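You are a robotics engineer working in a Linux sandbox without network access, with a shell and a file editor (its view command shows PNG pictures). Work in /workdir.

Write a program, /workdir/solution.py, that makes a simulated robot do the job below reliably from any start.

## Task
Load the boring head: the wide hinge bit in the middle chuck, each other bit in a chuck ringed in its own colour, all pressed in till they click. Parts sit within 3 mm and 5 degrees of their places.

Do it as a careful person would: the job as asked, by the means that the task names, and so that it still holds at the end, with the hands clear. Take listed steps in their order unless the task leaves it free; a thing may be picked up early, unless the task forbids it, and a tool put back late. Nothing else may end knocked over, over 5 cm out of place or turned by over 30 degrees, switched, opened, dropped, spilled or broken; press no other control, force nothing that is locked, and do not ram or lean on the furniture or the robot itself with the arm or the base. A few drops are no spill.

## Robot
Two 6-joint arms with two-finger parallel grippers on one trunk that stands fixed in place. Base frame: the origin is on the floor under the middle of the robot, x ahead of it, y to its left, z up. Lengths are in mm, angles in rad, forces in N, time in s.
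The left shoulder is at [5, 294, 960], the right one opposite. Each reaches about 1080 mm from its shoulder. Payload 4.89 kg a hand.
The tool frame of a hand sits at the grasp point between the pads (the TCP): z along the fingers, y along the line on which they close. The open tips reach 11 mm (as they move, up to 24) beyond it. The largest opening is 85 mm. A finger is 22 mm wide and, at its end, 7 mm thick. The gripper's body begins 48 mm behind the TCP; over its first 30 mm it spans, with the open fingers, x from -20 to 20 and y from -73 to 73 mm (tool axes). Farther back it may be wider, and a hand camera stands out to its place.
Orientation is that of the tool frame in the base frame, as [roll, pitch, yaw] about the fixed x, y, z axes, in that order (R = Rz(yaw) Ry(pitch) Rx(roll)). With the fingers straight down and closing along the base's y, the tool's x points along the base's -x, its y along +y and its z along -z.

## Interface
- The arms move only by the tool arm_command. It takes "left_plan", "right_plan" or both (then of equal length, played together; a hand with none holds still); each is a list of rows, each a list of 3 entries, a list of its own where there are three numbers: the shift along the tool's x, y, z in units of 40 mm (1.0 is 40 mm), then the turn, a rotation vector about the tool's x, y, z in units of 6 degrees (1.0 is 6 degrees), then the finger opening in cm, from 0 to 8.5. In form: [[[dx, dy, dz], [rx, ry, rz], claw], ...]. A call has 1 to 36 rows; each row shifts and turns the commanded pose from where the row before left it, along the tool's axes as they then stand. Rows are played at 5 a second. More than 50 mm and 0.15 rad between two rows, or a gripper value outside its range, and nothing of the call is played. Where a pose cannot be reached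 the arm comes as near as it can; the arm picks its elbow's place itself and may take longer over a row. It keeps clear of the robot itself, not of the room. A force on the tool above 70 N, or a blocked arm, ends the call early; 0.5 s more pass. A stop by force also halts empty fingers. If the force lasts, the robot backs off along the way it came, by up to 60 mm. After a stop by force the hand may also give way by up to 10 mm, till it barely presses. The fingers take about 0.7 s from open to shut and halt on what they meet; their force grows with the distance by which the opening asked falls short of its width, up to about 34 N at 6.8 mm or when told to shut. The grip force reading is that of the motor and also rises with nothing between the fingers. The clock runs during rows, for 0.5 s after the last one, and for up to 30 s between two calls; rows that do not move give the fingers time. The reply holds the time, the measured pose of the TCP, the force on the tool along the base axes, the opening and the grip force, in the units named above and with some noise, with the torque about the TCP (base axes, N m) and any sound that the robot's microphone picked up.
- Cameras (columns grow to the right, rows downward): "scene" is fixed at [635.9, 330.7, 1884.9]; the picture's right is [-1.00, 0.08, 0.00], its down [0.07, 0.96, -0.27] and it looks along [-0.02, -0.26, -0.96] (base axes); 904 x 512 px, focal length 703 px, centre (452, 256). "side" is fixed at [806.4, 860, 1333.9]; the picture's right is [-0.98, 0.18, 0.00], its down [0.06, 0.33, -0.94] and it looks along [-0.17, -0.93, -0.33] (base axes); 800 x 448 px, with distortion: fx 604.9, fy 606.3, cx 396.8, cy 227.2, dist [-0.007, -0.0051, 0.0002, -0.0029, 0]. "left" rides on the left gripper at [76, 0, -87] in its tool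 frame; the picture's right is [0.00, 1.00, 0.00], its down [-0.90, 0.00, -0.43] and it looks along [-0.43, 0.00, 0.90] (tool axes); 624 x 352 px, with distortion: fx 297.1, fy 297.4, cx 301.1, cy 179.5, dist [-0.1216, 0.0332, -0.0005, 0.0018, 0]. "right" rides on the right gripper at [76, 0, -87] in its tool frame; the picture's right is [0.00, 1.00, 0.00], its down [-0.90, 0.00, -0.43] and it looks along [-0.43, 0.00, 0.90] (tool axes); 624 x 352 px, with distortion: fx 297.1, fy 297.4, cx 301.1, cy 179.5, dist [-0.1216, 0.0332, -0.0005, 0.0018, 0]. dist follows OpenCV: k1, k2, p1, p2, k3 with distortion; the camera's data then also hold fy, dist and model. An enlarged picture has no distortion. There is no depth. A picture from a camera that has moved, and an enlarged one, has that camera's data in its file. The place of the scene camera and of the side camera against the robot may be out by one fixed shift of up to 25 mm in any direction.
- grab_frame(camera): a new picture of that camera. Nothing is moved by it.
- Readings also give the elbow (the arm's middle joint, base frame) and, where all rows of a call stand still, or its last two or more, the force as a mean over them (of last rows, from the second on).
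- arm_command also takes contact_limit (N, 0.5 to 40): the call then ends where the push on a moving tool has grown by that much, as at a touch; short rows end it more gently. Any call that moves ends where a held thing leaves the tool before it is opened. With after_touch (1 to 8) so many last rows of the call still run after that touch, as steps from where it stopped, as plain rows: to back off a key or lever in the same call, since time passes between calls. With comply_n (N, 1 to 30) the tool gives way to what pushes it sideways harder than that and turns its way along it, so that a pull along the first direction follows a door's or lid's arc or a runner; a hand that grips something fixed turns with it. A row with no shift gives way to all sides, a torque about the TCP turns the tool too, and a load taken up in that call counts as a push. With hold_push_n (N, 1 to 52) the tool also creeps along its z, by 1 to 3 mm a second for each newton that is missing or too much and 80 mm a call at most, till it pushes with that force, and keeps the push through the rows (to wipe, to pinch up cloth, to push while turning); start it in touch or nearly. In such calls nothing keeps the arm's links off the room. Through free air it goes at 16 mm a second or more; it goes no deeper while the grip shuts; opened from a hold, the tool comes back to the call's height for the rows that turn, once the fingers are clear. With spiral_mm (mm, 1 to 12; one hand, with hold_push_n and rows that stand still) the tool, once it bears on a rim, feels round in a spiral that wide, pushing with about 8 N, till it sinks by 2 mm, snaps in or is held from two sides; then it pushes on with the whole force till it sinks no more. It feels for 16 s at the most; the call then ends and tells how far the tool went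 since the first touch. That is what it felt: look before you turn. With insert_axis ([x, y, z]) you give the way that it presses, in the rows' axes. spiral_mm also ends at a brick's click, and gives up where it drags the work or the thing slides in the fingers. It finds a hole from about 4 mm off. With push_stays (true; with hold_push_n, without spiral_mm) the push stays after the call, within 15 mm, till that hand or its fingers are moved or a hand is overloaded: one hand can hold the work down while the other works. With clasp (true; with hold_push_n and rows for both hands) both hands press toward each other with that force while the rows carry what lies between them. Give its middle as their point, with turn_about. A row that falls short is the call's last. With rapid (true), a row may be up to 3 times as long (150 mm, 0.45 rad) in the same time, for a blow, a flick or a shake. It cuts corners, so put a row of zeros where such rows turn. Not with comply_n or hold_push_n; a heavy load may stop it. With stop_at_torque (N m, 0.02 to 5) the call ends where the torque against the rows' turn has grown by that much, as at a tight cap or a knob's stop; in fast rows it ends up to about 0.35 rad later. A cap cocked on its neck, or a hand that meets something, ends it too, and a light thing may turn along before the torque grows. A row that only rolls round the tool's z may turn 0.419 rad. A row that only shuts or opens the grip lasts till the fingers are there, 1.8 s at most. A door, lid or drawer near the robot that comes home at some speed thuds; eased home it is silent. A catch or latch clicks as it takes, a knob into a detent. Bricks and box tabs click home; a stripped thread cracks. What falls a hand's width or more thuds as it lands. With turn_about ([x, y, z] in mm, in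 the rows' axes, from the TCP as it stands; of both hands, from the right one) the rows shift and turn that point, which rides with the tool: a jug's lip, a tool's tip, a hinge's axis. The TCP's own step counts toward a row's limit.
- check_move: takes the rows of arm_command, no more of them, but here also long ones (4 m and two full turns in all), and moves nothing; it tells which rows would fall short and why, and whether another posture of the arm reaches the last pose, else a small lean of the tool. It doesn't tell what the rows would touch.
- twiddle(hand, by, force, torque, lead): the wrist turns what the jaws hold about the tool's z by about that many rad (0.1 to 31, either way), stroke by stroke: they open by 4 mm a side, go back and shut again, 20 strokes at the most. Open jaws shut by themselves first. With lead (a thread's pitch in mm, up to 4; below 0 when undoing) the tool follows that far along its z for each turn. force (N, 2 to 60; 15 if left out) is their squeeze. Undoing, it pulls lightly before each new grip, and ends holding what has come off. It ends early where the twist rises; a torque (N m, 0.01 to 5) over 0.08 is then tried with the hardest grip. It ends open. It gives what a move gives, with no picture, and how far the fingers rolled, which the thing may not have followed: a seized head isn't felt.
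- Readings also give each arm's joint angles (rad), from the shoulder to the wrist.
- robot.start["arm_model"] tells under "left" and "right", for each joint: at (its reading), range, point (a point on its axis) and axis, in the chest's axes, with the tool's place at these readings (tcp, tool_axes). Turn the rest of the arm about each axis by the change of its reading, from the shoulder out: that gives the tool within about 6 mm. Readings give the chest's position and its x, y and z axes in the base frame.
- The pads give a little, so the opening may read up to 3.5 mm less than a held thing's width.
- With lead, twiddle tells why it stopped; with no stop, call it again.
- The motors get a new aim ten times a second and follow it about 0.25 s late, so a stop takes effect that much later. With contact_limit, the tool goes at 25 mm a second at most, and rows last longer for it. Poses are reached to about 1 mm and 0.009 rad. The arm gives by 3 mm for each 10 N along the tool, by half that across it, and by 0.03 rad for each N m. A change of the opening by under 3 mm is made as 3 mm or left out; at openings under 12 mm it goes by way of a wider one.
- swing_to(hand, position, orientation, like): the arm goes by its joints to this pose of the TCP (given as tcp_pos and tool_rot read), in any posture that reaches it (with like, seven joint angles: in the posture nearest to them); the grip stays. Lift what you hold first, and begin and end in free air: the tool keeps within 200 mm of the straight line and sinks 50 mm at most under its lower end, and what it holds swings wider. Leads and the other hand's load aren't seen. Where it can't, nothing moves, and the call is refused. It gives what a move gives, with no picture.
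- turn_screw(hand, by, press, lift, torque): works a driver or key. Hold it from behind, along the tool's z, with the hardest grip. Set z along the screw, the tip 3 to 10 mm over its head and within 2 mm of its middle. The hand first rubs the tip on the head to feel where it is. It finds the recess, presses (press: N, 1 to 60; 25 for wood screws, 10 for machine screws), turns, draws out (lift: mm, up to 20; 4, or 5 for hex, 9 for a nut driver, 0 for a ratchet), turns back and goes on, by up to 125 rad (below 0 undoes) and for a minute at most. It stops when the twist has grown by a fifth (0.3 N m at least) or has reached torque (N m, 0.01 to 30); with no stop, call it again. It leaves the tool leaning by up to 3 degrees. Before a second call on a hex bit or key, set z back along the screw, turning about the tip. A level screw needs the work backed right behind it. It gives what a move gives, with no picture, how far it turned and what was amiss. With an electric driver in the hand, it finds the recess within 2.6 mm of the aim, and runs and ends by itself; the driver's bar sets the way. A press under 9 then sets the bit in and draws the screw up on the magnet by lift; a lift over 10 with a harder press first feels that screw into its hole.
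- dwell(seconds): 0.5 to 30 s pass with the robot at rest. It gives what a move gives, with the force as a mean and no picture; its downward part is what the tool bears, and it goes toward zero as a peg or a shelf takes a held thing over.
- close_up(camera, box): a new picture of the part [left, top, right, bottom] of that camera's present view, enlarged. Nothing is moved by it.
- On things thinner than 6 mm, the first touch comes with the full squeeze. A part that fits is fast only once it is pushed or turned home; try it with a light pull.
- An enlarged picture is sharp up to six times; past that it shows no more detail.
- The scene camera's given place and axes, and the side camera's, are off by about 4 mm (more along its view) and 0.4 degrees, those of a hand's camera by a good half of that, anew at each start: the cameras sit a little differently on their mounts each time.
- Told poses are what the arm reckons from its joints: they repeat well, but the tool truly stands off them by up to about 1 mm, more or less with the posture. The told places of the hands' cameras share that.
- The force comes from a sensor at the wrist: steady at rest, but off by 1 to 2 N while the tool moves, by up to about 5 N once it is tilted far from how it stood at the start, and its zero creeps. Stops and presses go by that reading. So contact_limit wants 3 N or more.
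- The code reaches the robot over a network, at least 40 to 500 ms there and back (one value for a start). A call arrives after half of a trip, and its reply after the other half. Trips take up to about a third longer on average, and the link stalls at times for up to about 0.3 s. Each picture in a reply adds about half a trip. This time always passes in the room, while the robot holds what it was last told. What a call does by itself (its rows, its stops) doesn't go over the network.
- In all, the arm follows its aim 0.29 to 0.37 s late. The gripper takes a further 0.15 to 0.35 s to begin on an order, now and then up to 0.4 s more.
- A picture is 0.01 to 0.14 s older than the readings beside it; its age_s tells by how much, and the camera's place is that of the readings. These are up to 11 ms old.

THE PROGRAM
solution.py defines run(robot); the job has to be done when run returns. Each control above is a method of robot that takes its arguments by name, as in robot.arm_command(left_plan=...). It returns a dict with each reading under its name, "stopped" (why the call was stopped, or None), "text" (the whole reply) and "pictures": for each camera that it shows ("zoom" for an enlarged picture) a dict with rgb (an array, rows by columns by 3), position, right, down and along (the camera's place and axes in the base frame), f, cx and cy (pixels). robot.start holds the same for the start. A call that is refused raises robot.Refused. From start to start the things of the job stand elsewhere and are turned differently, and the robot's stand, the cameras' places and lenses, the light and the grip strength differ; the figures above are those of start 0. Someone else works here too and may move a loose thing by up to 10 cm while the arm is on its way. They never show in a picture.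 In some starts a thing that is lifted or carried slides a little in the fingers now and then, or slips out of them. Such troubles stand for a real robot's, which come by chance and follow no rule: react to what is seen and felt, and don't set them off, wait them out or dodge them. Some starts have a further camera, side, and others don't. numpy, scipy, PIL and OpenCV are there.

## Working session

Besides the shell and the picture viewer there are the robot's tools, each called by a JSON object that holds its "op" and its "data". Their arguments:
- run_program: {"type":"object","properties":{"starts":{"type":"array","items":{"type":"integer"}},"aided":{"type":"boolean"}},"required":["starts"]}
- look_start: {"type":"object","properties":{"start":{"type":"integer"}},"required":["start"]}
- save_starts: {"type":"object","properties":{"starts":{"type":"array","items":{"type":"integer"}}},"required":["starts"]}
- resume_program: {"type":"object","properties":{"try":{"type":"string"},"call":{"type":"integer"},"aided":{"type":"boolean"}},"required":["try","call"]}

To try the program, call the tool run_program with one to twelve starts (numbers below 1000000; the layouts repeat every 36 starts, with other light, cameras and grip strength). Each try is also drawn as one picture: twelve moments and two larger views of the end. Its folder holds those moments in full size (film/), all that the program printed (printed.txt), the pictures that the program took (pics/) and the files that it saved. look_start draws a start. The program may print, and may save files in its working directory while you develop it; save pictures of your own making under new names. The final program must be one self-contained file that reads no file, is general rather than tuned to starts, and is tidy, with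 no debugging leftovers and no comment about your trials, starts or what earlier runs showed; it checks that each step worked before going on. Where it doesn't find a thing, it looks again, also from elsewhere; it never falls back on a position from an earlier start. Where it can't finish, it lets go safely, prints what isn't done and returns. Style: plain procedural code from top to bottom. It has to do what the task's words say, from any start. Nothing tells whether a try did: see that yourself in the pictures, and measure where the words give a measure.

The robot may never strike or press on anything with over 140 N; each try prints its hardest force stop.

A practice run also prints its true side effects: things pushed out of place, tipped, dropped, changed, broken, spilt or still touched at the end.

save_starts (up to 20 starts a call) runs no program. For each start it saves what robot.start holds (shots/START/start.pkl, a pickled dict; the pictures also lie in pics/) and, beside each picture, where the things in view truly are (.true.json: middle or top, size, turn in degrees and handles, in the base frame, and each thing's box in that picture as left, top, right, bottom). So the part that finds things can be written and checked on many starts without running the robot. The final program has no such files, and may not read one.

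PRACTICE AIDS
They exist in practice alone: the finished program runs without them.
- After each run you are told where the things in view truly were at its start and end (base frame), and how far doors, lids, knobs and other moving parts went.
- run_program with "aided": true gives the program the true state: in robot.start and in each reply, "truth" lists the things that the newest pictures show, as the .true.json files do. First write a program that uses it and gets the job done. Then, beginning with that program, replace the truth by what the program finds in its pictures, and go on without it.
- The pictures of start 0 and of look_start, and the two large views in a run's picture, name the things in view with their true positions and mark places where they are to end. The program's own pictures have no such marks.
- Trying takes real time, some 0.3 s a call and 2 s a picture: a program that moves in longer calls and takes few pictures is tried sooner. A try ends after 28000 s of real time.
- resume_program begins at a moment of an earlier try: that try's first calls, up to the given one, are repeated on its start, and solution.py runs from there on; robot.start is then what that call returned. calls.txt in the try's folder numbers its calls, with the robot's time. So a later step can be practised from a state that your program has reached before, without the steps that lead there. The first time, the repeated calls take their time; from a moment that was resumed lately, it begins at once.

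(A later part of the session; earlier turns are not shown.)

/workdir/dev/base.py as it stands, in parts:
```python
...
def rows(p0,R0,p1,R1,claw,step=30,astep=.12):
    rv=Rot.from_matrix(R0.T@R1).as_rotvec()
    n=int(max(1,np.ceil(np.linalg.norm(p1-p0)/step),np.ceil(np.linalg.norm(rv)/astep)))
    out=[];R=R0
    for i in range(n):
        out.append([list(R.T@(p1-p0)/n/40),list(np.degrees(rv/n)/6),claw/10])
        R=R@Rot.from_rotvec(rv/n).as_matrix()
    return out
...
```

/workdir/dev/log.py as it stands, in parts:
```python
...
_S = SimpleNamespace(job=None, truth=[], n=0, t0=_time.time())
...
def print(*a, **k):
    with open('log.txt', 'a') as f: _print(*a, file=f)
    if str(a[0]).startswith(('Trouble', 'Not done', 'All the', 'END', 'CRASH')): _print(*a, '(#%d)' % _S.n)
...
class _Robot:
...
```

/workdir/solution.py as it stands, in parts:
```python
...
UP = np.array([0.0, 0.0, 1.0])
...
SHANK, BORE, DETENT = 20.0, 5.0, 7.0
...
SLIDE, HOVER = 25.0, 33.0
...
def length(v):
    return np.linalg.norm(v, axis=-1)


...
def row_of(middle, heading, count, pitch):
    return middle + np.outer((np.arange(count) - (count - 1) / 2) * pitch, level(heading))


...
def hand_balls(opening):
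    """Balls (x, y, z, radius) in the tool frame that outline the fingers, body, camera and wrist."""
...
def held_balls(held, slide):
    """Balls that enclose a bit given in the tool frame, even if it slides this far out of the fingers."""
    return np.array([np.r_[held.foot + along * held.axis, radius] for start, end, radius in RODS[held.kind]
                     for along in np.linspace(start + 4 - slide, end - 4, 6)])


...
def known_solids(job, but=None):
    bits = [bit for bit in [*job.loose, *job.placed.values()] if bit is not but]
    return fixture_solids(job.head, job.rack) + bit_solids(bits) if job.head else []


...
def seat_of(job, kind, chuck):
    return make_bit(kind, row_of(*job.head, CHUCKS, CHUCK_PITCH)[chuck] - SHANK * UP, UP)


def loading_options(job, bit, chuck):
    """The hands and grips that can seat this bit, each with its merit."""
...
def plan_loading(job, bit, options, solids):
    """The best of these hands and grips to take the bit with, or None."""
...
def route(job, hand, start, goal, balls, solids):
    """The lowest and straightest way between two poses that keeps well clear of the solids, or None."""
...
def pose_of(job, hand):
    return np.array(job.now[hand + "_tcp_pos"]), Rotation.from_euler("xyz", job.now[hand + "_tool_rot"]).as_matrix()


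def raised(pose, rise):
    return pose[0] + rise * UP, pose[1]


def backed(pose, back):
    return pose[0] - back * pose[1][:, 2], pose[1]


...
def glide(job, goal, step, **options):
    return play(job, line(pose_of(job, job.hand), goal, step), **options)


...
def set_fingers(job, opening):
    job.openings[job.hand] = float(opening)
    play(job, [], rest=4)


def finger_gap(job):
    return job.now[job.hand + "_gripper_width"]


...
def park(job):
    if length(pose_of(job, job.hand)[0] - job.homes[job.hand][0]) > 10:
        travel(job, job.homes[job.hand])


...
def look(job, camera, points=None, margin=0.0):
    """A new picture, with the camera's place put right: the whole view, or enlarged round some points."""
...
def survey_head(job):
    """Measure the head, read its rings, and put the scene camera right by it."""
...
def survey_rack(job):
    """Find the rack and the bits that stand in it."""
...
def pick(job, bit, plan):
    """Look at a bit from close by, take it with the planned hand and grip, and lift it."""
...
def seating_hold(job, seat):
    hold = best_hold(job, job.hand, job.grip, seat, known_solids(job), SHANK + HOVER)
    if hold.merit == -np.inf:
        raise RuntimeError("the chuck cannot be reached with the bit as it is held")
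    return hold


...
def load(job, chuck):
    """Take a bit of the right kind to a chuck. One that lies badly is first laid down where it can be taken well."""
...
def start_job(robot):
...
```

{"op": "run_program", "data": {"starts": [119,120,121,122,123,124,125,126,127,128,129,130]}}

```text
start 119: the program ran to its end; ended at 417 s after 207 calls; force stops 0; side effects: none; picture: runs/031_start119/film.png
truly, at the start (base frame, mm): red dowel bit middle [652.0, 109.0, 949.0], turned -47.0 degrees; black dowel bit middle [552.0, 14.0, 949.0], turned -47.0 degrees; red dowel bit middle [619.0, 77.0, 949.0], turned -47.0 degrees; hinge bit middle [719.0, 223.0, 912.0], turned 135.0 degrees; red dowel bit middle [519.0, -18.0, 949.0], turned -47.0 degrees; black dowel bit middle [685.0, 140.0, 949.0], turned -47.0 degrees; red dowel bit middle [585.0, 45.0, 949.0], turned -47.0 degrees; bit block middle [619.0, 77.0, 915.0], turned -137.0 degrees
truly, at the end (base frame, mm): red dowel bit middle [611.0, -110.0, 1007.0], turned -35.0 degrees; black dowel bit middle [724.0, 3.0, 1007.0], turned -36.0 degrees; red dowel bit middle [656.0, -65.0, 1007.0], turned -51.0 degrees; hinge bit middle [679.0, -42.0, 1006.0], turned -129.0 degrees; red dowel bit middle [747.0, 26.0, 1007.0], turned -48.0 degrees; black dowel bit middle [634.0, -88.0, 1007.0], turned -57.0 degrees; red dowel bit middle [701.0, -20.0, 1007.0], turned -42.0 degrees
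All the bits have clicked in. (#207)
END calls 207 real 617 (#207)

start 120: the program ran to its end; ended at 543 s after 226 calls; force stops 0; side effects: none; picture: runs/031_start120/film.png
truly, at the start (base frame, mm): red dowel bit middle [702.0, 158.0, 949.0], turned -44.0 degrees; black dowel bit middle [606.0, 59.0, 949.0], turned -44.0 degrees; red dowel bit middle [670.0, 125.0, 949.0], turned -44.0 degrees; hinge bit middle [764.0, 120.0, 912.0], turned 31.0 degrees; red dowel bit middle [574.0, 26.0, 949.0], turned -44.0 degrees; black dowel bit middle [734.0, 191.0, 949.0], turned -44.0 degrees; red dowel bit middle [638.0, 92.0, 949.0], turned -44.0 degrees
truly, at the end (base frame, mm): red dowel bit middle [646.0, -75.0, 1007.0], turned -42.0 degrees; black dowel bit middle [759.0, 38.0, 1007.0], turned -38.0 degrees; red dowel bit middle [692.0, -29.0, 1007.0], turned -56.0 degrees; hinge bit middle [714.0, -7.0, 1006.0], turned -101.0 degrees; red dowel bit middle [782.0, 61.0, 1007.0], turned -48.0 degrees; black dowel bit middle [669.0, -52.0, 1007.0], turned -53.0 degrees; red dowel bit middle [737.0, 16.0, 1007.0], turned -34.0 degrees
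Trouble: the hinge bit cannot be taken as planned (#170)
All the bits have clicked in. (#226)
END calls 226 real 771 (#226)

start 121: the program ran to its end; ended at 484 s after 205 calls; force stops 0; side effects: none; picture: runs/031_start121/film.png
truly, at the start (base frame, mm): red dowel bit middle [786.0, 18.0, 949.0], turned -46.0 degrees; black dowel bit middle [687.0, -78.0, 949.0], turned -46.0 degrees; red dowel bit middle [753.0, -14.0, 949.0], turned -46.0 degrees; hinge bit middle [811.0, -30.0, 912.0], turned 162.0 degrees; red dowel bit middle [654.0, -110.0, 949.0], turned -46.0 degrees; black dowel bit middle [819.0, 50.0, 949.0], turned -46.0 degrees; red dowel bit middle [720.0, -46.0, 949.0], turned -46.0 degrees
truly, at the end (base frame, mm): red dowel bit middle [752.0, -181.0, 1007.0], turned -36.0 degrees; black dowel bit middle [865.0, -67.0, 1007.0], turned -35.0 degrees; red dowel bit middle [798.0, -135.0, 1007.0], turned -56.0 degrees; hinge bit middle [820.0, -113.0, 1006.0], turned -177.0 degrees; red dowel bit middle [888.0, -45.0, 1006.0], turned -57.0 degrees; black dowel bit middle [775.0, -158.0, 1007.0], turned -64.0 degrees; red dowel bit middle [843.0, -90.0, 1007.0], turned -29.0 degrees
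All the bits have clicked in. (#205)
END calls 205 real 636 (#205)

start 122: the program ran to its end; ended at 433 s after 187 calls; force stops 0; side effects: none; picture: runs/031_start122/film.png
truly, at the start (base frame, mm): red dowel bit middle [743.0, 89.0, 949.0], turned -45.0 degrees; black dowel bit middle [646.0, -8.0, 949.0], turned -45.0 degrees; red dowel bit middle [711.0, 57.0, 949.0], turned -45.0 degrees; hinge bit middle [825.0, 215.0, 912.0], turned 41.0 degrees; red dowel bit middle [613.0, -41.0, 949.0], turned -45.0 degrees; black dowel bit middle [776.0, 122.0, 949.0], turned -45.0 degrees; red dowel bit middle [678.0, 24.0, 949.0], turned -45.0 degrees
truly, at the end (base frame, mm): red dowel bit middle [646.0, -146.0, 1007.0], turned -37.0 degrees; black dowel bit middle [759.0, -33.0, 1007.0], turned -33.0 degrees; red dowel bit middle [691.0, -100.0, 1007.0], turned -54.0 degrees; hinge bit middle [714.0, -78.0, 1006.0], turned -135.0 degrees; red dowel bit middle [782.0, -10.0, 1007.0], turned -50.0 degrees; black dowel bit middle [669.0, -123.0, 1007.0], turned -55.0 degrees; red dowel bit middle [737.0, -55.0, 1007.0], turned -35.0 degrees
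All the bits have clicked in. (#187)
END calls 187 real 622 (#187)

start 123: the program ran to its end; ended at 415 s after 187 calls; force stops 0; side effects: none; picture: runs/031_start123/film.png
truly, at the start (base frame, mm): red dowel bit middle [750.0, 170.0, 949.0], turned -41.0 degrees; black dowel bit middle [659.0, 67.0, 949.0], turned -41.0 degrees; red dowel bit middle [720.0, 136.0, 949.0], turned -41.0 degrees; hinge bit middle [885.0, 275.0, 912.0], turned -127.0 degrees; red dowel bit middle [629.0, 32.0, 949.0], turned -41.0 degrees; black dowel bit middle [780.0, 205.0, 949.0], turned -41.0 degrees; red dowel bit middle [689.0, 101.0, 949.0], turned -41.0 degrees; bit block middle [720.0, 136.0, 915.0], turned -131.0 degrees
truly, at the end (base frame, mm): red dowel bit middle [717.0, -4.0, 1007.0], turned 0.0 degrees; black dowel bit middle [830.0, 109.0, 1007.0], turned 10.0 degrees; red dowel bit middle [762.0, 41.0, 1006.0], turned -46.0 degrees; hinge bit middle [784.0, 64.0, 1006.0], turned -169.0 degrees; red dowel bit middle [853.0, 131.0, 1007.0], turned -28.0 degrees; black dowel bit middle [739.0, 19.0, 1007.0], turned 45.0 degrees; red dowel bit middle [808.0, 86.0, 1007.0], turned 11.0 degrees
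All the bits have clicked in. (#187)
END calls 187 real 591 (#187)

start 124: the program ran to its end; ended at 1059 s after 544 calls; force stops 0; side effects: none; picture: runs/031_start124/film.png
truly, at the start (base frame, mm): red dowel bit middle [726.0, 109.0, 949.0], turned -48.0 degrees; black dowel bit middle [624.0, 16.0, 949.0], turned -48.0 degrees; red dowel bit middle [692.0, 78.0, 949.0], turned -48.0 degrees; hinge bit middle [821.0, 99.0, 912.0], turned 61.0 degrees; red dowel bit middle [590.0, -15.0, 949.0], turned -48.0 degrees; black dowel bit middle [760.0, 139.0, 949.0], turned -48.0 degrees; red dowel bit middle [658.0, 47.0, 949.0], turned -48.0 degrees; bit block middle [692.0, 78.0, 915.0], turned -138.0 degrees
truly, at the end (base frame, mm): red dowel bit middle [717.0, -75.0, 1007.0], turned -62.0 degrees; black dowel bit middle [740.0, 66.0, 924.0], turned -82.0 degrees; red dowel bit middle [762.0, -30.0, 1007.0], turned -46.0 degrees; hinge bit middle [802.0, 281.0, 898.0], turned 11.0 degrees; red dowel bit middle [852.0, 61.0, 1007.0], turned -59.0 degrees; black dowel bit middle [830.0, 38.0, 1007.0], turned -37.0 degrees; red dowel bit middle [807.0, 15.0, 1007.0], turned -42.0 degrees
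Trouble: the bit is not in the fingers (#21)
Trouble: the bit is not in the fingers (#56)
Trouble: the bit is not in the fingers (#112)
Trouble: no black bit is to be seen (#236)
Trouble: no black bit is to be seen (#336)
Trouble: the bit is not in the fingers (#389)
Trouble: no hinge bit is to be seen (#466)
Trouble: no hinge bit is to be seen (#542)
Not done: no bit has clicked into chucks [1, 3]. (#544)
END calls 544 real 1573 (#544)

start 125: the program ran to its end; ended at 572 s after 248 calls; force stops 0; side effects: none; picture: runs/031_start125/film.png
truly, at the start (base frame, mm): red dowel bit middle [729.0, 18.0, 949.0], turned -46.0 degrees; black dowel bit middle [630.0, -78.0, 949.0], turned -46.0 degrees; red dowel bit middle [696.0, -14.0, 949.0], turned -46.0 degrees; hinge bit middle [885.0, 124.0, 912.0], turned 162.0 degrees; red dowel bit middle [597.0, -110.0, 949.0], turned -46.0 degrees; black dowel bit middle [762.0, 50.0, 949.0], turned -46.0 degrees; red dowel bit middle [663.0, -46.0, 949.0], turned -46.0 degrees; bench dog middle [826.0, -301.0, 898.0], turned -45.0 degrees; bit block middle [696.0, -14.0, 915.0], turned -136.0 degrees
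truly, at the end (base frame, mm): red dowel bit middle [716.0, -146.0, 1007.0], turned -35.0 degrees; black dowel bit middle [830.0, -32.0, 1007.0], turned -35.0 degrees; red dowel bit middle [762.0, -100.0, 1007.0], turned -51.0 degrees; hinge bit middle [784.0, -78.0, 1006.0], turned 141.0 degrees; red dowel bit middle [853.0, -10.0, 1007.0], turned -47.0 degrees; black dowel bit middle [740.0, -123.0, 1007.0], turned -54.0 degrees; red dowel bit middle [807.0, -55.0, 1007.0], turned -30.0 degrees
Trouble: the bit is not in the fingers (#138)
Trouble: the hinge bit cannot be taken as planned (#197)
All the bits have clicked in. (#248)
END calls 248 real 834 (#248)

start 126: the program ran to its end; ended at 460 s after 197 calls; force stops 0; side effects: none; picture: runs/031_start126/film.png
truly, at the start (base frame, mm): red dowel bit middle [785.0, 128.0, 949.0], turned -55.0 degrees; black dowel bit middle [672.0, 48.0, 949.0], turned -55.0 degrees; red dowel bit middle [747.0, 101.0, 949.0], turned -55.0 degrees; hinge bit middle [939.0, 234.0, 912.0], turned -12.0 degrees; red dowel bit middle [634.0, 22.0, 949.0], turned -55.0 degrees; black dowel bit middle [822.0, 154.0, 949.0], turned -55.0 degrees; red dowel bit middle [709.0, 75.0, 949.0], turned -55.0 degrees
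truly, at the end (base frame, mm): red dowel bit middle [752.0, -39.0, 1007.0], turned -15.0 degrees; black dowel bit middle [865.0, 74.0, 1007.0], turned -14.0 degrees; red dowel bit middle [797.0, 6.0, 1007.0], turned -60.0 degrees; hinge bit middle [820.0, 29.0, 1006.0], turned -155.0 degrees; red dowel bit middle [888.0, 96.0, 1007.0], turned -44.0 degrees; black dowel bit middle [775.0, -17.0, 1006.0], turned -65.0 degrees; red dowel bit middle [843.0, 51.0, 1007.0], turned -16.0 degrees
All the bits have clicked in. (#197)
END calls 197 real 601 (#197)

start 127: the program ran to its end; ended at 408 s after 200 calls; force stops 0; side effects: none; picture: runs/031_start127/film.png
truly, at the start (base frame, mm): red dowel bit middle [737.0, 199.0, 949.0], turned -43.0 degrees; black dowel bit middle [643.0, 98.0, 949.0], turned -43.0 degrees; red dowel bit middle [705.0, 165.0, 949.0], turned -43.0 degrees; hinge bit middle [813.0, 179.0, 912.0], turned 106.0 degrees; red dowel bit middle [612.0, 64.0, 949.0], turned -43.0 degrees; black dowel bit middle [768.0, 233.0, 949.0], turned -43.0 degrees; red dowel bit middle [674.0, 132.0, 949.0], turned -43.0 degrees; bit block middle [705.0, 165.0, 915.0], turned -133.0 degrees
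truly, at the end (base frame, mm): red dowel bit middle [717.0, -4.0, 1007.0], turned -7.0 degrees; black dowel bit middle [830.0, 109.0, 1007.0], turned 7.0 degrees; red dowel bit middle [762.0, 41.0, 1007.0], turned -52.0 degrees; hinge bit middle [785.0, 64.0, 1006.0], turned -163.0 degrees; red dowel bit middle [852.0, 132.0, 1007.0], turned -34.0 degrees; black dowel bit middle [740.0, 19.0, 1007.0], turned 43.0 degrees; red dowel bit middle [807.0, 87.0, 1007.0], turned 8.0 degrees
All the bits have clicked in. (#200)
END calls 200 real 624 (#200)

start 128: the program ran to its end; ended at 408 s after 204 calls; force stops 0; side effects: none; picture: runs/031_start128/film.png
truly, at the start (base frame, mm): red dowel bit middle [746.0, 186.0, 949.0], turned -38.0 degrees; black dowel bit middle [660.0, 77.0, 949.0], turned -38.0 degrees; red dowel bit middle [717.0, 149.0, 949.0], turned -38.0 degrees; hinge bit middle [841.0, 286.0, 912.0], turned 146.0 degrees; red dowel bit middle [632.0, 41.0, 949.0], turned -38.0 degrees; black dowel bit middle [774.0, 222.0, 949.0], turned -38.0 degrees; red dowel bit middle [689.0, 113.0, 949.0], turned -38.0 degrees
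truly, at the end (base frame, mm): red dowel bit middle [717.0, -4.0, 1007.0], turned 10.0 degrees; black dowel bit middle [830.0, 109.0, 1007.0], turned 15.0 degrees; red dowel bit middle [762.0, 41.0, 1007.0], turned -46.0 degrees; hinge bit middle [785.0, 63.0, 1006.0], turned -104.0 degrees; red dowel bit middle [853.0, 132.0, 1007.0], turned -30.0 degrees; black dowel bit middle [740.0, 19.0, 1007.0], turned 50.0 degrees; red dowel bit middle [808.0, 86.0, 1007.0], turned 13.0 degrees
All the bits have clicked in. (#204)
END calls 204 real 638 (#204)

start 129: the program ran to its end; ended at 413 s after 205 calls; force stops 0; side effects: none; picture: runs/031_start129/film.png
truly, at the start (base frame, mm): red dowel bit middle [732.0, 172.0, 949.0], turned -37.0 degrees; black dowel bit middle [649.0, 62.0, 949.0], turned -37.0 degrees; red dowel bit middle [705.0, 135.0, 949.0], turned -37.0 degrees; hinge bit middle [877.0, 305.0, 912.0], turned 71.0 degrees; red dowel bit middle [621.0, 25.0, 949.0], turned -37.0 degrees; black dowel bit middle [760.0, 208.0, 949.0], turned -37.0 degrees; red dowel bit middle [677.0, 98.0, 949.0], turned -37.0 degrees
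truly, at the end (base frame, mm): red dowel bit middle [717.0, -5.0, 1007.0], turned 9.0 degrees; black dowel bit middle [830.0, 109.0, 1007.0], turned 11.0 degrees; red dowel bit middle [762.0, 41.0, 1007.0], turned -41.0 degrees; hinge bit middle [785.0, 64.0, 1006.0], turned -132.0 degrees; red dowel bit middle [853.0, 132.0, 1006.0], turned -23.0 degrees; black dowel bit middle [740.0, 18.0, 1007.0], turned 52.0 degrees; red dowel bit middle [808.0, 86.0, 1007.0], turned 13.0 degrees
All the bits have clicked in. (#205)
END calls 205 real 640 (#205)

start 130: the program ran to its end; ended at 448 s after 203 calls; force stops 0; side effects: none; picture: runs/031_start130/film.png
truly, at the start (base frame, mm): red dowel bit middle [782.0, 148.0, 949.0], turned -47.0 degrees; black dowel bit middle [681.0, 54.0, 949.0], turned -47.0 degrees; red dowel bit middle [749.0, 117.0, 949.0], turned -47.0 degrees; hinge bit middle [846.0, 262.0, 912.0], turned -172.0 degrees; red dowel bit middle [648.0, 22.0, 949.0], turned -47.0 degrees; black dowel bit middle [816.0, 179.0, 949.0], turned -47.0 degrees; red dowel bit middle [715.0, 85.0, 949.0], turned -47.0 degrees
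truly, at the end (base frame, mm): red dowel bit middle [717.0, -75.0, 1007.0], turned -41.0 degrees; black dowel bit middle [830.0, 38.0, 1007.0], turned -45.0 degrees; red dowel bit middle [762.0, -30.0, 1007.0], turned -56.0 degrees; hinge bit middle [785.0, -7.0, 1006.0], turned -161.0 degrees; red dowel bit middle [853.0, 61.0, 1007.0], turned -46.0 degrees; black dowel bit middle [740.0, -53.0, 1007.0], turned -57.0 degrees; red dowel bit middle [808.0, 16.0, 1007.0], turned -40.0 degrees
All the bits have clicked in. (#203)
END calls 203 real 624 (#203)
```

View /workdir/runs/031_start124/film.png

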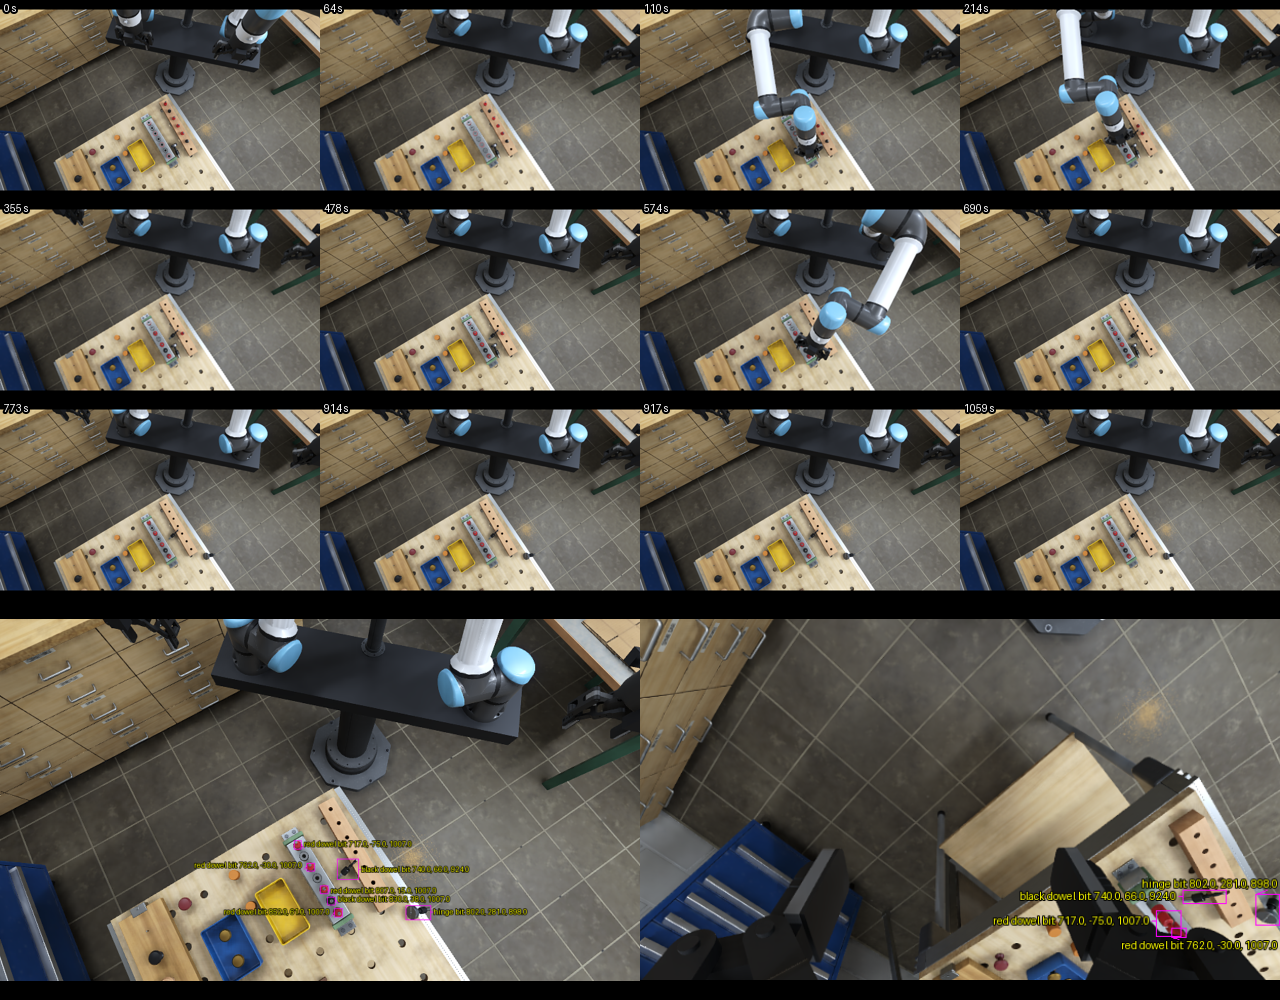

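```bash
cd /workdir && sed -n 1,40p runs/031_start124/log.txt | cut -c1-220; grep -n "Trouble\|LOAD\|RACK\|PLAN" runs/031_start124/log.txt | cut -c1-200; ls runs/031_start124/film
```

```text
   #1 t4 r rows 15 at [ 400.  -449.9 1259.6] az38/t0 err [-0.2 -0.4 -0.2] F [0.2 0.5 0. ] w 85.2/0  
   #2 t8 l rows 14 at [ 400.3  449.5 1259.2] az-172/t0 err [ 0.1  0.2 -0.6] F [0.3 0.3 0.5] w 85.2/0  
   head #4 [ 768.6   -8.9 1001.1] 45.64 share 0.96
   #5 t16 l rows 24 at [ 724.5    8.6 1130.7] az-20/t15 err [2.1 1.  1.4] F [ 0.4 -0.4 -0.2] w 85.2/0  
   fingers #6 [ 2.1 -0.8 -1.4] 0.78
   head #7 [785.4  -6.7 985.6] 45.42 share 0.96
   #8 t23 l rows 24 at [ 401.   449.7 1258.4] az-18/t0 err [ 0.8  0.4 -1.4] F [ 0.1 -0.1 -0.1] w 85.2/0  
   #9 t29 r rows 24 at [ 721.3  -24.4 1128.8] az20/t15 err [-1.1  1.2 -0.5] F [-0.3 -0.2  0.7] w 85.2/0  
   fingers #10 [ 0.8 -1.2 -0.9] 0.84
   head #11 [785.2  -7.9 985.6] 45.27 share 0.83
HEAD (array([785.3,  -7.3, 985.6]), np.float64(0.7914102540427276)) ['red', 'black', 'red', 'hinge', 'red', 'black', 'red'] {'scene': array([ 16.7,   1.6, -15.5]), 'right': array([ 0.8, -1.2, -0.9]), 'left': array([ 2.1,
LOAD 6 call 11 real 52
   #12 t35 r rows 24 at [ 399.2 -449.  1258.8] az-90/t0 err [-1.   0.5 -1. ] F [ 0.3  0.3 -0.2] w 85.2/0  
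   rack #14 [691.3  76.4 928.6] 42.69 share 0.69 xxxxxxo []
RACK (array([691.3,  76.4, 928.6]), np.float64(0.7450340772102881)) [('red', array([589.8, -17.2, 908.6])), ('black', array([623.6,  14. , 908.6])), ('red', array([657.5,  45.2, 908.6])), ('red', array([691.3,  76.4, 908
PLAN right w8 axis [-0.5  0.  -0.9] pick az25/t30 -2.7 total -5.8 
   #16 t46 r rows 22 at [ 557.9  -30.7 1024.6] az25/t30 err [-0.9  0.9  1. ] F [-1.2 -0.4  0.1] w 47.1/0  
   fit #17 red share 0.66 foot [591.5 -14.7 908.6] moved [1.7 2.4 0. ] turned 0.0 head 0 slope 90.0 
   #18 t50 r rows 6 at [ 564.3  -27.3 1016. ] az25/t30 err [-0.3 -0.   0.3] F [-1.3 -0.4  0.4] w 22.0/0  
   #19 t52 r rows 8 at [585.2 -17.4 976.5] az25/t30 err [ 0.2  0.4 -0.3] F [-1.3 -0.4  0.2] w 22.0/0 contact_limit 
   #20 t55 r rows 0 at [585.1 -17.3 976.7] az25/t30 err  F [-1.5  0.1  1.5] w 7.8/41  
   #21 t57 r rows 7 at [ 585.3  -17.3 1029. ] az25/t30 err [ 0.2  0.  -0.7] F [-0.8 -0.2 -0.1] w 0.0/31  stopped in row 8 (right hand): the held thing left the tool
Trouble: the bit is not in the fingers
   #22 t59 r rows 4 at [ 564.2  -26.7 1067.4] az25/t30 err [-0.5  0.2 -0.4] F [-1.   0.1  0.2] w 0.0/31  
   #23 t64 r rows 22 at [ 400.9 -449.5 1260.8] az-119/t0 err [0.7 0.  1. ] F [-0.4  1.1 -0.6] w 0.0/30  
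LOAD 6 call 23 real 105
   rack #25 [691.4  76.5 928.6] 42.77 share 0.66 xxxxxxo []
RACK (array([691.4,  76.5, 928.6]), np.float64(0.7464589726622837)) [('red', array([590.1, -17.2, 908.6])), ('black', array([623.9,  14. , 908.6])), ('red', array([657.6,  45.2, 908.6])), ('red', array([691.4,  76.5, 908
PLAN right w8 axis [-0.5  0.  -0.9] pick az25/t30 -2.6 total -5.7 
   #27 t74 r rows 22 at [ 558.   -30.3 1025.1] az25/t30 err [-1.1  1.4  1.5] F [-1.6  0.   0.3] w 47.1/0  
   fit #28 red share 0.65 foot [591.8 -15.  908.6] moved [1.7 2.3 0. ] turned 0.0 head 0 slope 90.0 
   #29 t77 r rows 6 at [ 564.7  -27.5 1015.4] az25/t30 err [-0.2  0.  -0.3] F [-1.4 -0.1  0.3] w 22.3/0  
   #30 t79 r rows 8 at [585.4 -18.5 976.5] az25/t30 err [ 0.1 -0.5 -0.3] F [-1.3 -0.3  0.5] w 22.3/0 contact_limit 
   #31 t82 r rows 0 at [585.3 -18.4 976.8] az25/t30 err  F [-1.5  0.1  1.7] w 8.1/41  
   #32 t84 r rows 7 at [ 585.1  -18.4 1030.1] az25/t30 err [-0.2  0.   0.3] F [-1.   0.1 -0.6] w 8.1/41  
   #33 t89 r rows 17 at [ 846.1   58.9 1086. ] az25/t30 err [-0.3  1.4 -0.5] F [-1.2 -0.2 -0.1] w 8.1/40  
   fit #34 red share 0.75 foot [ 852.9   61.6 1018.8] moved [ 0.4 -0.8  0.6] turned 0.3 head 115 slope 89.7 
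   fit #34 red share 0.77 foot [ 854.1   62.2 1017.5] moved [ 1.6 -0.2 -0.7] turned 0.7 head 45 slope 89.3 
   #35 t92 r rows 8 at [ 846.3   58.  1056.7] az24/t30 err [ 0.2 -0.1  0.8] F [-0.9  0.   0.2] w 8.1/41 contact_limit 
   #36 t94 r rows 0 at [ 846.3   58.  1056.7] az24/t30 err  F [-0.9 -0.2  0.2] w 8.1/41  
12:LOAD 6 call 11 real 52
15:RACK (array([691.3,  76.4, 928.6]), np.float64(0.7450340772102881)) [('red', array([589.8, -17.2, 908.6])), ('black', array([623.6,  14. , 908.6])), ('red', array([657.5,  45.2, 908.6])), ('red', a
16:PLAN right w8 axis [-0.5  0.  -0.9] pick az25/t30 -2.7 total -5.8 
23:Trouble: the bit is not in the fingers
26:LOAD 6 call 23 real 105
28:RACK (array([691.4,  76.5, 928.6]), np.float64(0.7464589726622837)) [('red', array([590.1, -17.2, 908.6])), ('black', array([623.9,  14. , 908.6])), ('red', array([657.6,  45.2, 908.6])), ('red', a
29:PLAN right w8 axis [-0.5  0.  -0.9] pick az25/t30 -2.6 total -5.7 
54:LOAD 5 call 49 real 174
55:PLAN right w8 axis [-0.5  0.  -0.9] pick az25/t30 -2.7 total -5.7 
63:Trouble: the bit is not in the fingers
66:LOAD 5 call 58 real 198
68:RACK (array([691.4,  76.6, 928.6]), np.float64(0.7481935893035274)) [('red', array([657.7,  45.3, 908.6])), ('red', array([691.4,  76.6, 908.6])), ('red', array([725.1, 107.8, 908.6])), ('black', a
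69:PLAN right w8 axis [-0.5  0.  -0.9] pick az35/t30 -3.2 total -6.1 
96:LOAD 4 call 84 real 261
97:PLAN right w8 axis [-0.5  0.  -0.9] pick az30/t30 -2.8 total -5.7 
121:LOAD 2 call 106 real 322
122:PLAN right w8 axis [-0.5  0.  -0.9] pick az30/t30 -2.8 total -5.6 
129:Trouble: the bit is not in the fingers
132:LOAD 2 call 114 real 350
134:RACK (array([691.8,  75.9, 928.6]), np.float64(0.7607011769817738)) [('red', array([691.8,  75.9, 908.6])), ('red', array([725.2, 107.7, 908.6]))]
135:PLAN right w8 axis [-0.5  0.  -0.9] pick az30/t30 -2.7 total -5.4 
159:LOAD 1 call 139 real 420
391:Trouble: no black bit is to be seen
394:LOAD 1 call 238 real 714
396:RACK (array([691.1,  76.5, 928.6]), np.float64(0.7461247674650877)) [('red', array([724.9, 107.8, 908.6]))]
622:Trouble: no black bit is to be seen
625:LOAD 0 call 338 real 956
627:RACK (array([691. ,  76.5, 928.6]), np.float64(0.7466581911949538)) [('red', array([724.8, 107.7, 908.6]))]
628:PLAN left w8 axis [-0.5  0.  -0.9] pick az-15/t30 -2.7 total -5.6 
653:LOAD 3 call 364 real 1022
656:RACK (array([691.2,  76.6, 928.6]), np.float64(0.7459145185208002)) []
664:PLAN left w12 axis [ 0. -1.  0.] pick az-86/t19 -3.0 total -15.7 to [852.2 186.7 903.3] h120
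681:PLAN left w35 axis [-0.6  0.  -0.8] pick az-60/t39 -4.9 total -8.8 
695:Trouble: the bit is not in the fingers
698:LOAD 3 call 391 real 1121
700:RACK (array([691.2,  76.5, 928.6]), np.float64(0.7454120495627579)) []
898:Trouble: no hinge bit is to be seen
901:LOAD 3 call 468 real 1350
903:RACK (array([691.2,  76.5, 928.6]), np.float64(0.7458317364220166)) []
1098:Trouble: no hinge bit is to be seen
00_0s.png
01_64s.png
02_110s.png
03_214s.png
04_355s.png
05_478s.png
06_574s.png
07_690s.png
08_773s.png
09_914s.png
10_917s.png
11_1059s.png
```

```bash
cd /workdir && sed -n 54,68p runs/031_start124/log.txt | cut -c1-200; sed -n 653,700p runs/031_start124/log.txt | cut -c1-200; cat dev/t20.py; python3 - <<'EOF'
import cv2
im=cv2.imread('/workdir/runs/031_start124/film/11_1059s.png'); print(im.shape)
a=cv2.imread('/workdir/runs/031_start124/film/01_64s.png')
b=cv2.imread('/workdir/runs/031_start124/film/04_355s.png')
import numpy as np
H,W=im.shape[:2]
def c(i): return cv2.resize(i[int(H*.45):H,int(W*.4):int(W*.72)],None,fx=2.2*904/W,fy=2.2*904/W,interpolation=cv2.INTER_CUBIC)
cv2.imwrite('/workdir/dev/m.jpg',np.hstack([c(b),c(im)]))
EOF
```

```text
LOAD 5 call 49 real 174
PLAN right w8 axis [-0.5  0.  -0.9] pick az25/t30 -2.7 total -5.7 
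   #50 t119 r rows 14 at [ 592.4    1.  1023.6] az25/t30 err [-0.4  1.5 -0. ] F [-0.7  0.4  0.2] w 47.7/0  
   fit #51 black share 0.73 foot [626.2  16.6 908.6] moved [2.3 2.6 0. ] turned 0.0 head 0 slope 90.0 
   #52 t122 r rows 6 at [ 599.     3.8 1015.9] az25/t30 err [-0.2 -0.3  0.2] F [-1.5 -0.2  0.4] w 21.7/0  
   #53 t125 r rows 8 at [620.   13.4 976.6] az25/t30 err [ 0.4 -0.2 -0.2] F [-1.7 -0.1  0.8] w 21.7/0 contact_limit 
   #54 t128 r rows 0 at [620.   13.4 976.8] az25/t30 err  F [-1.1  0.   1.4] w 7.8/41  
   #55 t130 r rows 7 at [ 619.9   13.3 1029.4] az25/t30 err [-0.1 -0.1 -0.4] F [-1.2  0.  -0.6] w 7.8/41  
   #56 t133 r rows 14 at [ 825.1   34.3 1088.1] az34/t30 err [0.3 0.3 1.5] F [-1.3  0.5  0.3] w 0.0/33  stopped in row 12 (right hand): the held thing left the tool
Trouble: the bit is not in the fingers
   #57 t135 r rows 4 at [ 806.7   21.  1127.2] az34/t30 err [ 0.2 -0.6  0.1] F [-1.5  0.4  0.1] w 0.0/33  
   #58 t142 r rows 27 at [ 400.  -448.7 1261.6] az-105/t0 err [-0.2  0.8  1.8] F [ 0.   0.7 -0.2] w 0.0/33  
LOAD 5 call 58 real 198
   rack #60 [691.4  76.6 928.6] 42.87 share 0.62 ooxxxxo []
RACK (array([691.4,  76.6, 928.6]), np.float64(0.7481935893035274)) [('red', array([657.7,  45.3, 908.6])), ('red', array([691.4,  76.6, 908.6])), ('red', array([725.1, 107.8, 908.6])), ('black', arra
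LOAD 3 call 364 real 1022
   #365 t687 l rows 26 at [ 401.9  449.3 1263. ] az132/t0 err [1.7 0.  3.2] F [ 0.4 -0.5 -0.5] w 22.3/0  
   rack #367 [691.2  76.6 928.6] 42.74 share 0.90 ooooooo []
RACK (array([691.2,  76.6, 928.6]), np.float64(0.7459145185208002)) []
   lying [(0.87, array([851.5, 125. , 903.3])), (0.82, array([775.4,  44. , 903.3])), (0.74, array([787.5,  67.6, 903.3])), (0.73, array([520.4, -21.4, 903.3]))]
   lying [(0.86, array([851.4, 124.9, 903.3])), (0.83, array([775.3,  44.9, 903.3])), (0.73, array([678.8,  87.7, 903.3])), (0.73, array([792. ,  67.3, 903.3]))]
   lying [(0.85, array([850.4, 120.9, 933.3])), (0.8, array([778.3,  42.9, 933.3])), (0.73, array([673.8,  84.8, 933.3])), (0.72, array([783.2,  67.9, 933.3]))]
   lying [(0.84, array([849.5, 118. , 958.3])), (0.78, array([773.4,  45. , 958.3])), (0.75, array([732.1,  76. , 958.3])), (0.74, array([676.9,  82.9, 958.3]))]
   fit #370 hinge share 0.72 foot [849.7 122.7 902.6] moved [-1.8 -2.3 -0.7] turned 3.7 head -142 slope 10.8 
   fit #370 hinge share 0.72 foot [849.8 122.7 904.3] moved [-7. -7.  1.] turned 4.0 head -142 slope 9.3 
   fit #370 hinge share 0.72 foot [849.9 122.6 904.9] moved [3.5 2.3 1.6] turned 4.2 head -142 slope 8.9 
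PLAN left w12 axis [ 0. -1.  0.] pick az-86/t19 -3.0 total -15.7 to [852.2 186.7 903.3] h120
   #372 t711 l rows 24 at [ 789.8  119.1 1024.3] az-86/t19 err [ 1.2 -0.1  0.7] F [ 0.   0.  -0.5] w 51.5/0  
   lying [(0.86, array([848.9, 119.3, 903.3]))]
   fit #373 hinge share 0.66 foot [851.4 121.9 903.3] moved [ 1.7 -0.9  0.6] turned 0.2 head -142 slope 10.6 
   fit #373 hinge share 0.66 foot [851.2 121.6 903.3] moved [-4.1 -5.4  0.7] turned 1.9 head -143 slope 12.2 
   fit #373 hinge share 0.64 foot [851.3 122.  903.6] moved [7.  3.6 0.9] turned 0.1 head -142 slope 10.7 
   fit #373 hinge share 0.65 foot [851.3 122.1 903.5] moved [2.5 2.8 0.2] turned 3.5 head -142 slope 10.3 
   fit #373 hinge share 0.65 foot [851.6 121.6 903. ] moved [-2.5 -2.4 -0.3] turned 3.6 head -142 slope 10.3 
   fit #373 hinge share 0.28 foot [843.  111.7 902.2] moved [-0.6 -2.9 -1.1] turned 4.7 head -143 slope 11.6 
   #374 t715 l rows 7 at [790.2 106.3 988.3] az-87/t18 err [-0.7  0.2  0.1] F [ 0.2 -0.1 -0.2] w 26.4/0  
   #375 t718 l rows 8 at [793.   92.2 945.7] az-86/t18 err [1.1 0.4 0.2] F [0.4 0.3 0.1] w 26.4/0 contact_limit 
   #376 t721 l rows 0 at [793.   92.2 945.9] az-86/t18 err  F [0.3 0.  0.4] w 12.1/41  
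   #377 t722 l rows 4 at [792.6  92.2 970.9] az-86/t18 err [-0.4  0.   0. ] F [ 0.6 -0.7 -1.8] w 12.1/40  
   #378 t728 l rows 24 at [820.4 242.2 973.2] az86/t13 err [-0.4  0.1 -0.2] F [ 0.  0. -1.] w 12.1/41  
   #379 t732 l rows 17 at [820.7 242.5 951.9] az86/t13 err [-0.1  0.4 11.5] F [ 0.2 -0.1  0.4] w 12.1/41 contact_limit stopped in row 13 (left hand): the force on the tool changed by as much as was as
   #380 t734 l rows 0 at [820.7 242.5 951.9] az86/t13 err  F [0.3 0.2 0.1] w 26.4/0  
   #381 t736 l rows 4 at [820.1 232.4 995.8] az86/t13 err [ 0.1 -0.3 -0. ] F [-0.3  0.  -0.8] w 26.4/0  
PLAN left w35 axis [-0.6  0.  -0.8] pick az-60/t39 -4.9 total -8.8 
   #383 t749 l rows 50 at [ 778.   315.6 1012.3] az-59/t39 err [0.6 0.4 0.3] F [ 1.  -1.3 -1. ] w 74.1/0  
   lying [(0.98, array([859. , 181.9, 903.3]))]
   fit #384 hinge share 0.80 foot [857.1 188.1 903.6] moved [4.9 1.4 0.3] turned 5.5 head 114 slope 10.6 
   fit #384 hinge share 0.80 foot [857. 188. 904.] moved [1.3 7.4 0.6] turned 5.5 head 114 slope 10.4 
   fit #384 hinge share 0.17 foot [846.8 197.  903.5] moved [-1.9  4.2  0.1] turned 1.3 head 121 slope 10.3 
   fit #384 hinge share 0.80 foot [857.3 187.9 903.4] moved [-1.7  5.9  0. ] turned 0.6 head 114 slope 10.3 
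   fit #384 hinge share 0.19 foot [859.  171.2 902.6] moved [-2.9 -4.3 -0.8] turned 1.7 head 113 slope 11.9 
   fit #384 hinge share 0.80 foot [857.  188.1 903.9] moved [ 0.8 -0.3  0.5] turned 0.4 head 114 slope 10.5 
   #385 t753 l rows 8 at [812.9 286.4 961.3] az-68/t40 err [-0.6 -0.3 -0.4] F [ 0.9 -0.5 -0.7] w 48.7/0  
   #386 t756 l rows 8 at [824.9 260.2 927. ] az-67/t40 err [ 0.3 -0.1 -0. ] F [ 0.7 -0.2 -0.6] w 48.7/0 contact_limit 
   #387 t758 l rows 0 at [824.8 260.2 927.1] az-67/t40 err  F [ 0.7 -0.1 -0.3] w 34.4/41  
   #388 t760 l rows 4 at [825.  260.1 951.9] az-67/t40 err [ 0.2 -0.1 -0.2] F [ 1.1 -0.8 -1.9] w 34.4/40  
   #389 t763 l rows 35 at [ 824.5  260.3 1098.4] az-67/t40 err [ 46.3 272.1  -2.1] F [ 1.2 -0.6 -1.7] w 0.0/32  stopped in row 7 (left hand): the held thing left the tool
Trouble: the bit is not in the fingers
   #390 t765 l rows 4 at [ 812.7  286.9 1132.5] az-67/t40 err [-0.7  0.1 -0.6] F [ 1.1 -1.1 -0.9] w 0.0/32  
   #391 t771 l rows 25 at [ 400.4  448.6 1261.7] az152/t0 err [ 0.2 -0.7  1.9] F [ 0.5  0.1 -0.1] w 0.0/32  
LOAD 3 call 391 real 1121
   rack #393 [691.2  76.5 928.6] 42.71 share 0.89 ooooooo []
RACK (array([691.2,  76.5, 928.6]), np.float64(0.7454120495627579)) []
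exec(open('/workdir/dev/lib.py').read())
def J(run,n):
    d=L(f'/workdir/runs/{run}/j{n:03d}.pkl'); return SimpleNamespace(**d)
def PP(run,n):
    p=L(f'/workdir/runs/{run}/p{n:03d}.pkl'); p['rgb']=cv2.imdecode(p['rgb'],1); return p
if __name__=='__main__':
    p=PP('021_start37',118); job=J('021_start37',118)
    bit=make_bit('black',np.array([704,-88,1010.]),UP); im=p['rgb'].copy()
    for x in free_places(p,bit,job.head,known_solids(job)): cv2.line(im,*[project(p,x.foot+k*x.axis).astype(int).tolist() for k in (0,78)],(0,0,255),1)
    ims=[im[:, 150:800]]
    for run,pt in (('021_start39',(702,77,941)),('021_start43',(716,23,994))):
        best=None
        for f in sorted(glob.glob(f'runs/{run}/p*.pkl')):
            n=int(f[-7:-4])
            if 180<n<240:
                q=PP(run,n); u=project(q,np.array(pt,float)); s=pixels_per_mm(q,np.array(pt,float))
                if in_picture(q,u,60) and (best is None or s>best[0]): best=(s,n,q)
        print(best[:2]); ims.append(cv2.resize(best[2]['rgb'],None,fx=450/best[2]['rgb'].shape[1],fy=450/best[2]['rgb'].shape[1]))
    W=np.zeros((512,1100,3),'u1'); W[:,:650]=ims[0]; W[:ims[1].shape[0],650:]=ims[1]; W[256:256+ims[2].shape[0],650:]=ims[2]
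    cv2.imwrite('dev/m.jpg',W[...,::-1])
(400, 640, 3)
```

View /workdir/dev/m.jpg

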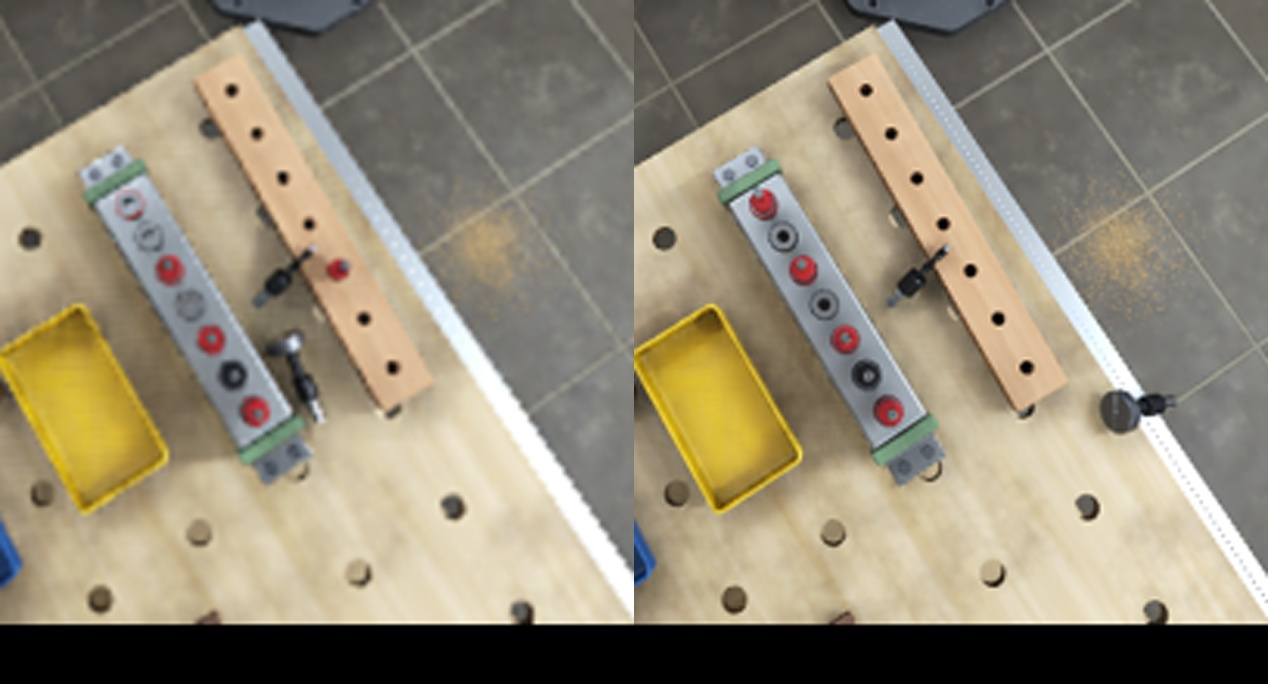

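```bash
cd /workdir && cat > dev/drops.py <<'EOF'

# ---- drop experiment
import os as _os
def run(robot):
    no = int(_os.getcwd().split('start')[-1]); rng = np.random.default_rng(no)
    job = start_job(_Robot(robot)); out = []
    try:
        survey_head(job); survey_rack(job)
        for chuck in (6, 5, 4, 2, 1, 0):
            bit = min((b for b in job.loose if b.kind == job.rings[chuck]), key=lambda b: length(b.foot - job.bases['right']))
            plan = plan_loading(job, bit, loading_options(job, bit, chuck), known_solids(job, bit))
            try: pick(job, bit, plan)
            except RuntimeError as e:
                print('Trouble', e); job.grip = None; job.loose = [b for b in job.loose if b is not bit]; glide(job, backed(pose_of(job, job.hand), 45), 12); continue
            goal = raised(seating_hold(job, seat_of(job, bit.kind, chuck)).pose, SHANK + HOVER)
            balls = np.vstack([hand_balls(finger_gap(job)), held_balls(job.grip.held, SLIDE)])
            path = route(job, job.hand, pose_of(job, job.hand), goal, balls, known_solids(job))
            k = int(rng.integers(0, max(len(path) - 3, 1)))
            rows, (position, axes) = [], pose_of(job, job.hand)
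            for i, (p, a) in enumerate(path[:k + 6]):
                rows.append([(axes.T @ (p - position) / 40).tolist(), (np.degrees(Rotation.from_matrix(axes.T @ a).as_rotvec()) / 6).tolist(), 0.0 if i < k else 1.3])
                position, axes = p, a
            job.now = job.robot.arm_command(**{job.hand + '_plan': rows[:36]})
            job.grip = None; job.openings[job.hand] = 22.; set_fingers(job, 22)
            glide(job, raised(pose_of(job, job.hand), 60), 20)
            print('DROP', chuck, bit.kind, 'row', k, 'of', len(path))
            if chuck in (4, 0):
                park(job); pic = look(job, 'scene'); t = _S.truth
                for c in (job.head[0] - 60 * UP, job.rack[0]): look(job, 'scene', row_of(c, job.head[1], 2, 300), 60)
                print('END snapshot', pic['n'], [(x['name'][:5], x['centre'], x['tilt']) for x in t if 'dowel' in x['name'] and (abs(x['centre'][2] - 949) > 1 or x['tilt'] > 3)])
    except Exception: print('CRASH', _tb.format_exc())
EOF
cp solution.py dev/sol_keep.py; cat src/*.py dev/log.py dev/drops.py > solution.py; python3 -m py_compile solution.py; python3 - <<'EOF'
import json,glob
print(json.load(open(sorted(glob.glob('/workdir/shots/*/pics/*scene*.true.json'))[0])))
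EOF
```

```text
{'time_s': 0.0, 'things': [{'name': 'red dowel bit', 'centre': [831.0, 120.0, 949.0], 'size': [18.0, 18.0, 79.0], 'yaw': -39.0, 'tilt': 0, 'foot_top_z': [910.0, 989.0], 'box': [274, 293, 293, 311]}, {'name': 'black dowel bit', 'centre': [745.0, 12.0, 949.0], 'size': [18.0, 18.0, 79.0], 'yaw': -39.0, 'tilt': 0, 'foot_top_z': [910.0, 989.0], 'box': [338, 209, 353, 231]}, {'name': 'red dowel bit', 'centre': [802.0, 84.0, 949.0], 'size': [18.0, 18.0, 79.0], 'yaw': -39.0, 'tilt': 0, 'foot_top_z': [910.0, 989.0], 'box': [296, 264, 314, 284]}, {'name': 'hinge bit', 'centre': [911.0, 268.0, 912.0], 'size': [35.0, 35.0, 78.0], 'yaw': 102.0, 'tilt': 80, 'foot_top_z': [884.0, 940.0], 'box': [209, 390, 260, 445]}, {'name': 'red dowel bit', 'centre': [716.0, -24.0, 949.0], 'size': [18.0, 18.0, 79.0], 'yaw': -39.0, 'tilt': 0, 'foot_top_z': [910.0, 989.0], 'box': [359, 182, 373, 205]}, {'name': 'black dowel bit', 'centre': [859.0, 156.0, 949.0], 'size': [18.0, 18.0, 79.0], 'yaw': -39.0, 'tilt': 0, 'foot_top_z': [910.0, 989.0], 'box': [251, 322, 272, 339]}, {'name': 'red dowel bit', 'centre': [773.0, 48.0, 949.0], 'size': [18.0, 18.0, 79.0], 'yaw': -39.0, 'tilt': 0, 'foot_top_z': [910.0, 989.0], 'box': [317, 236, 334, 257]}]}
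```

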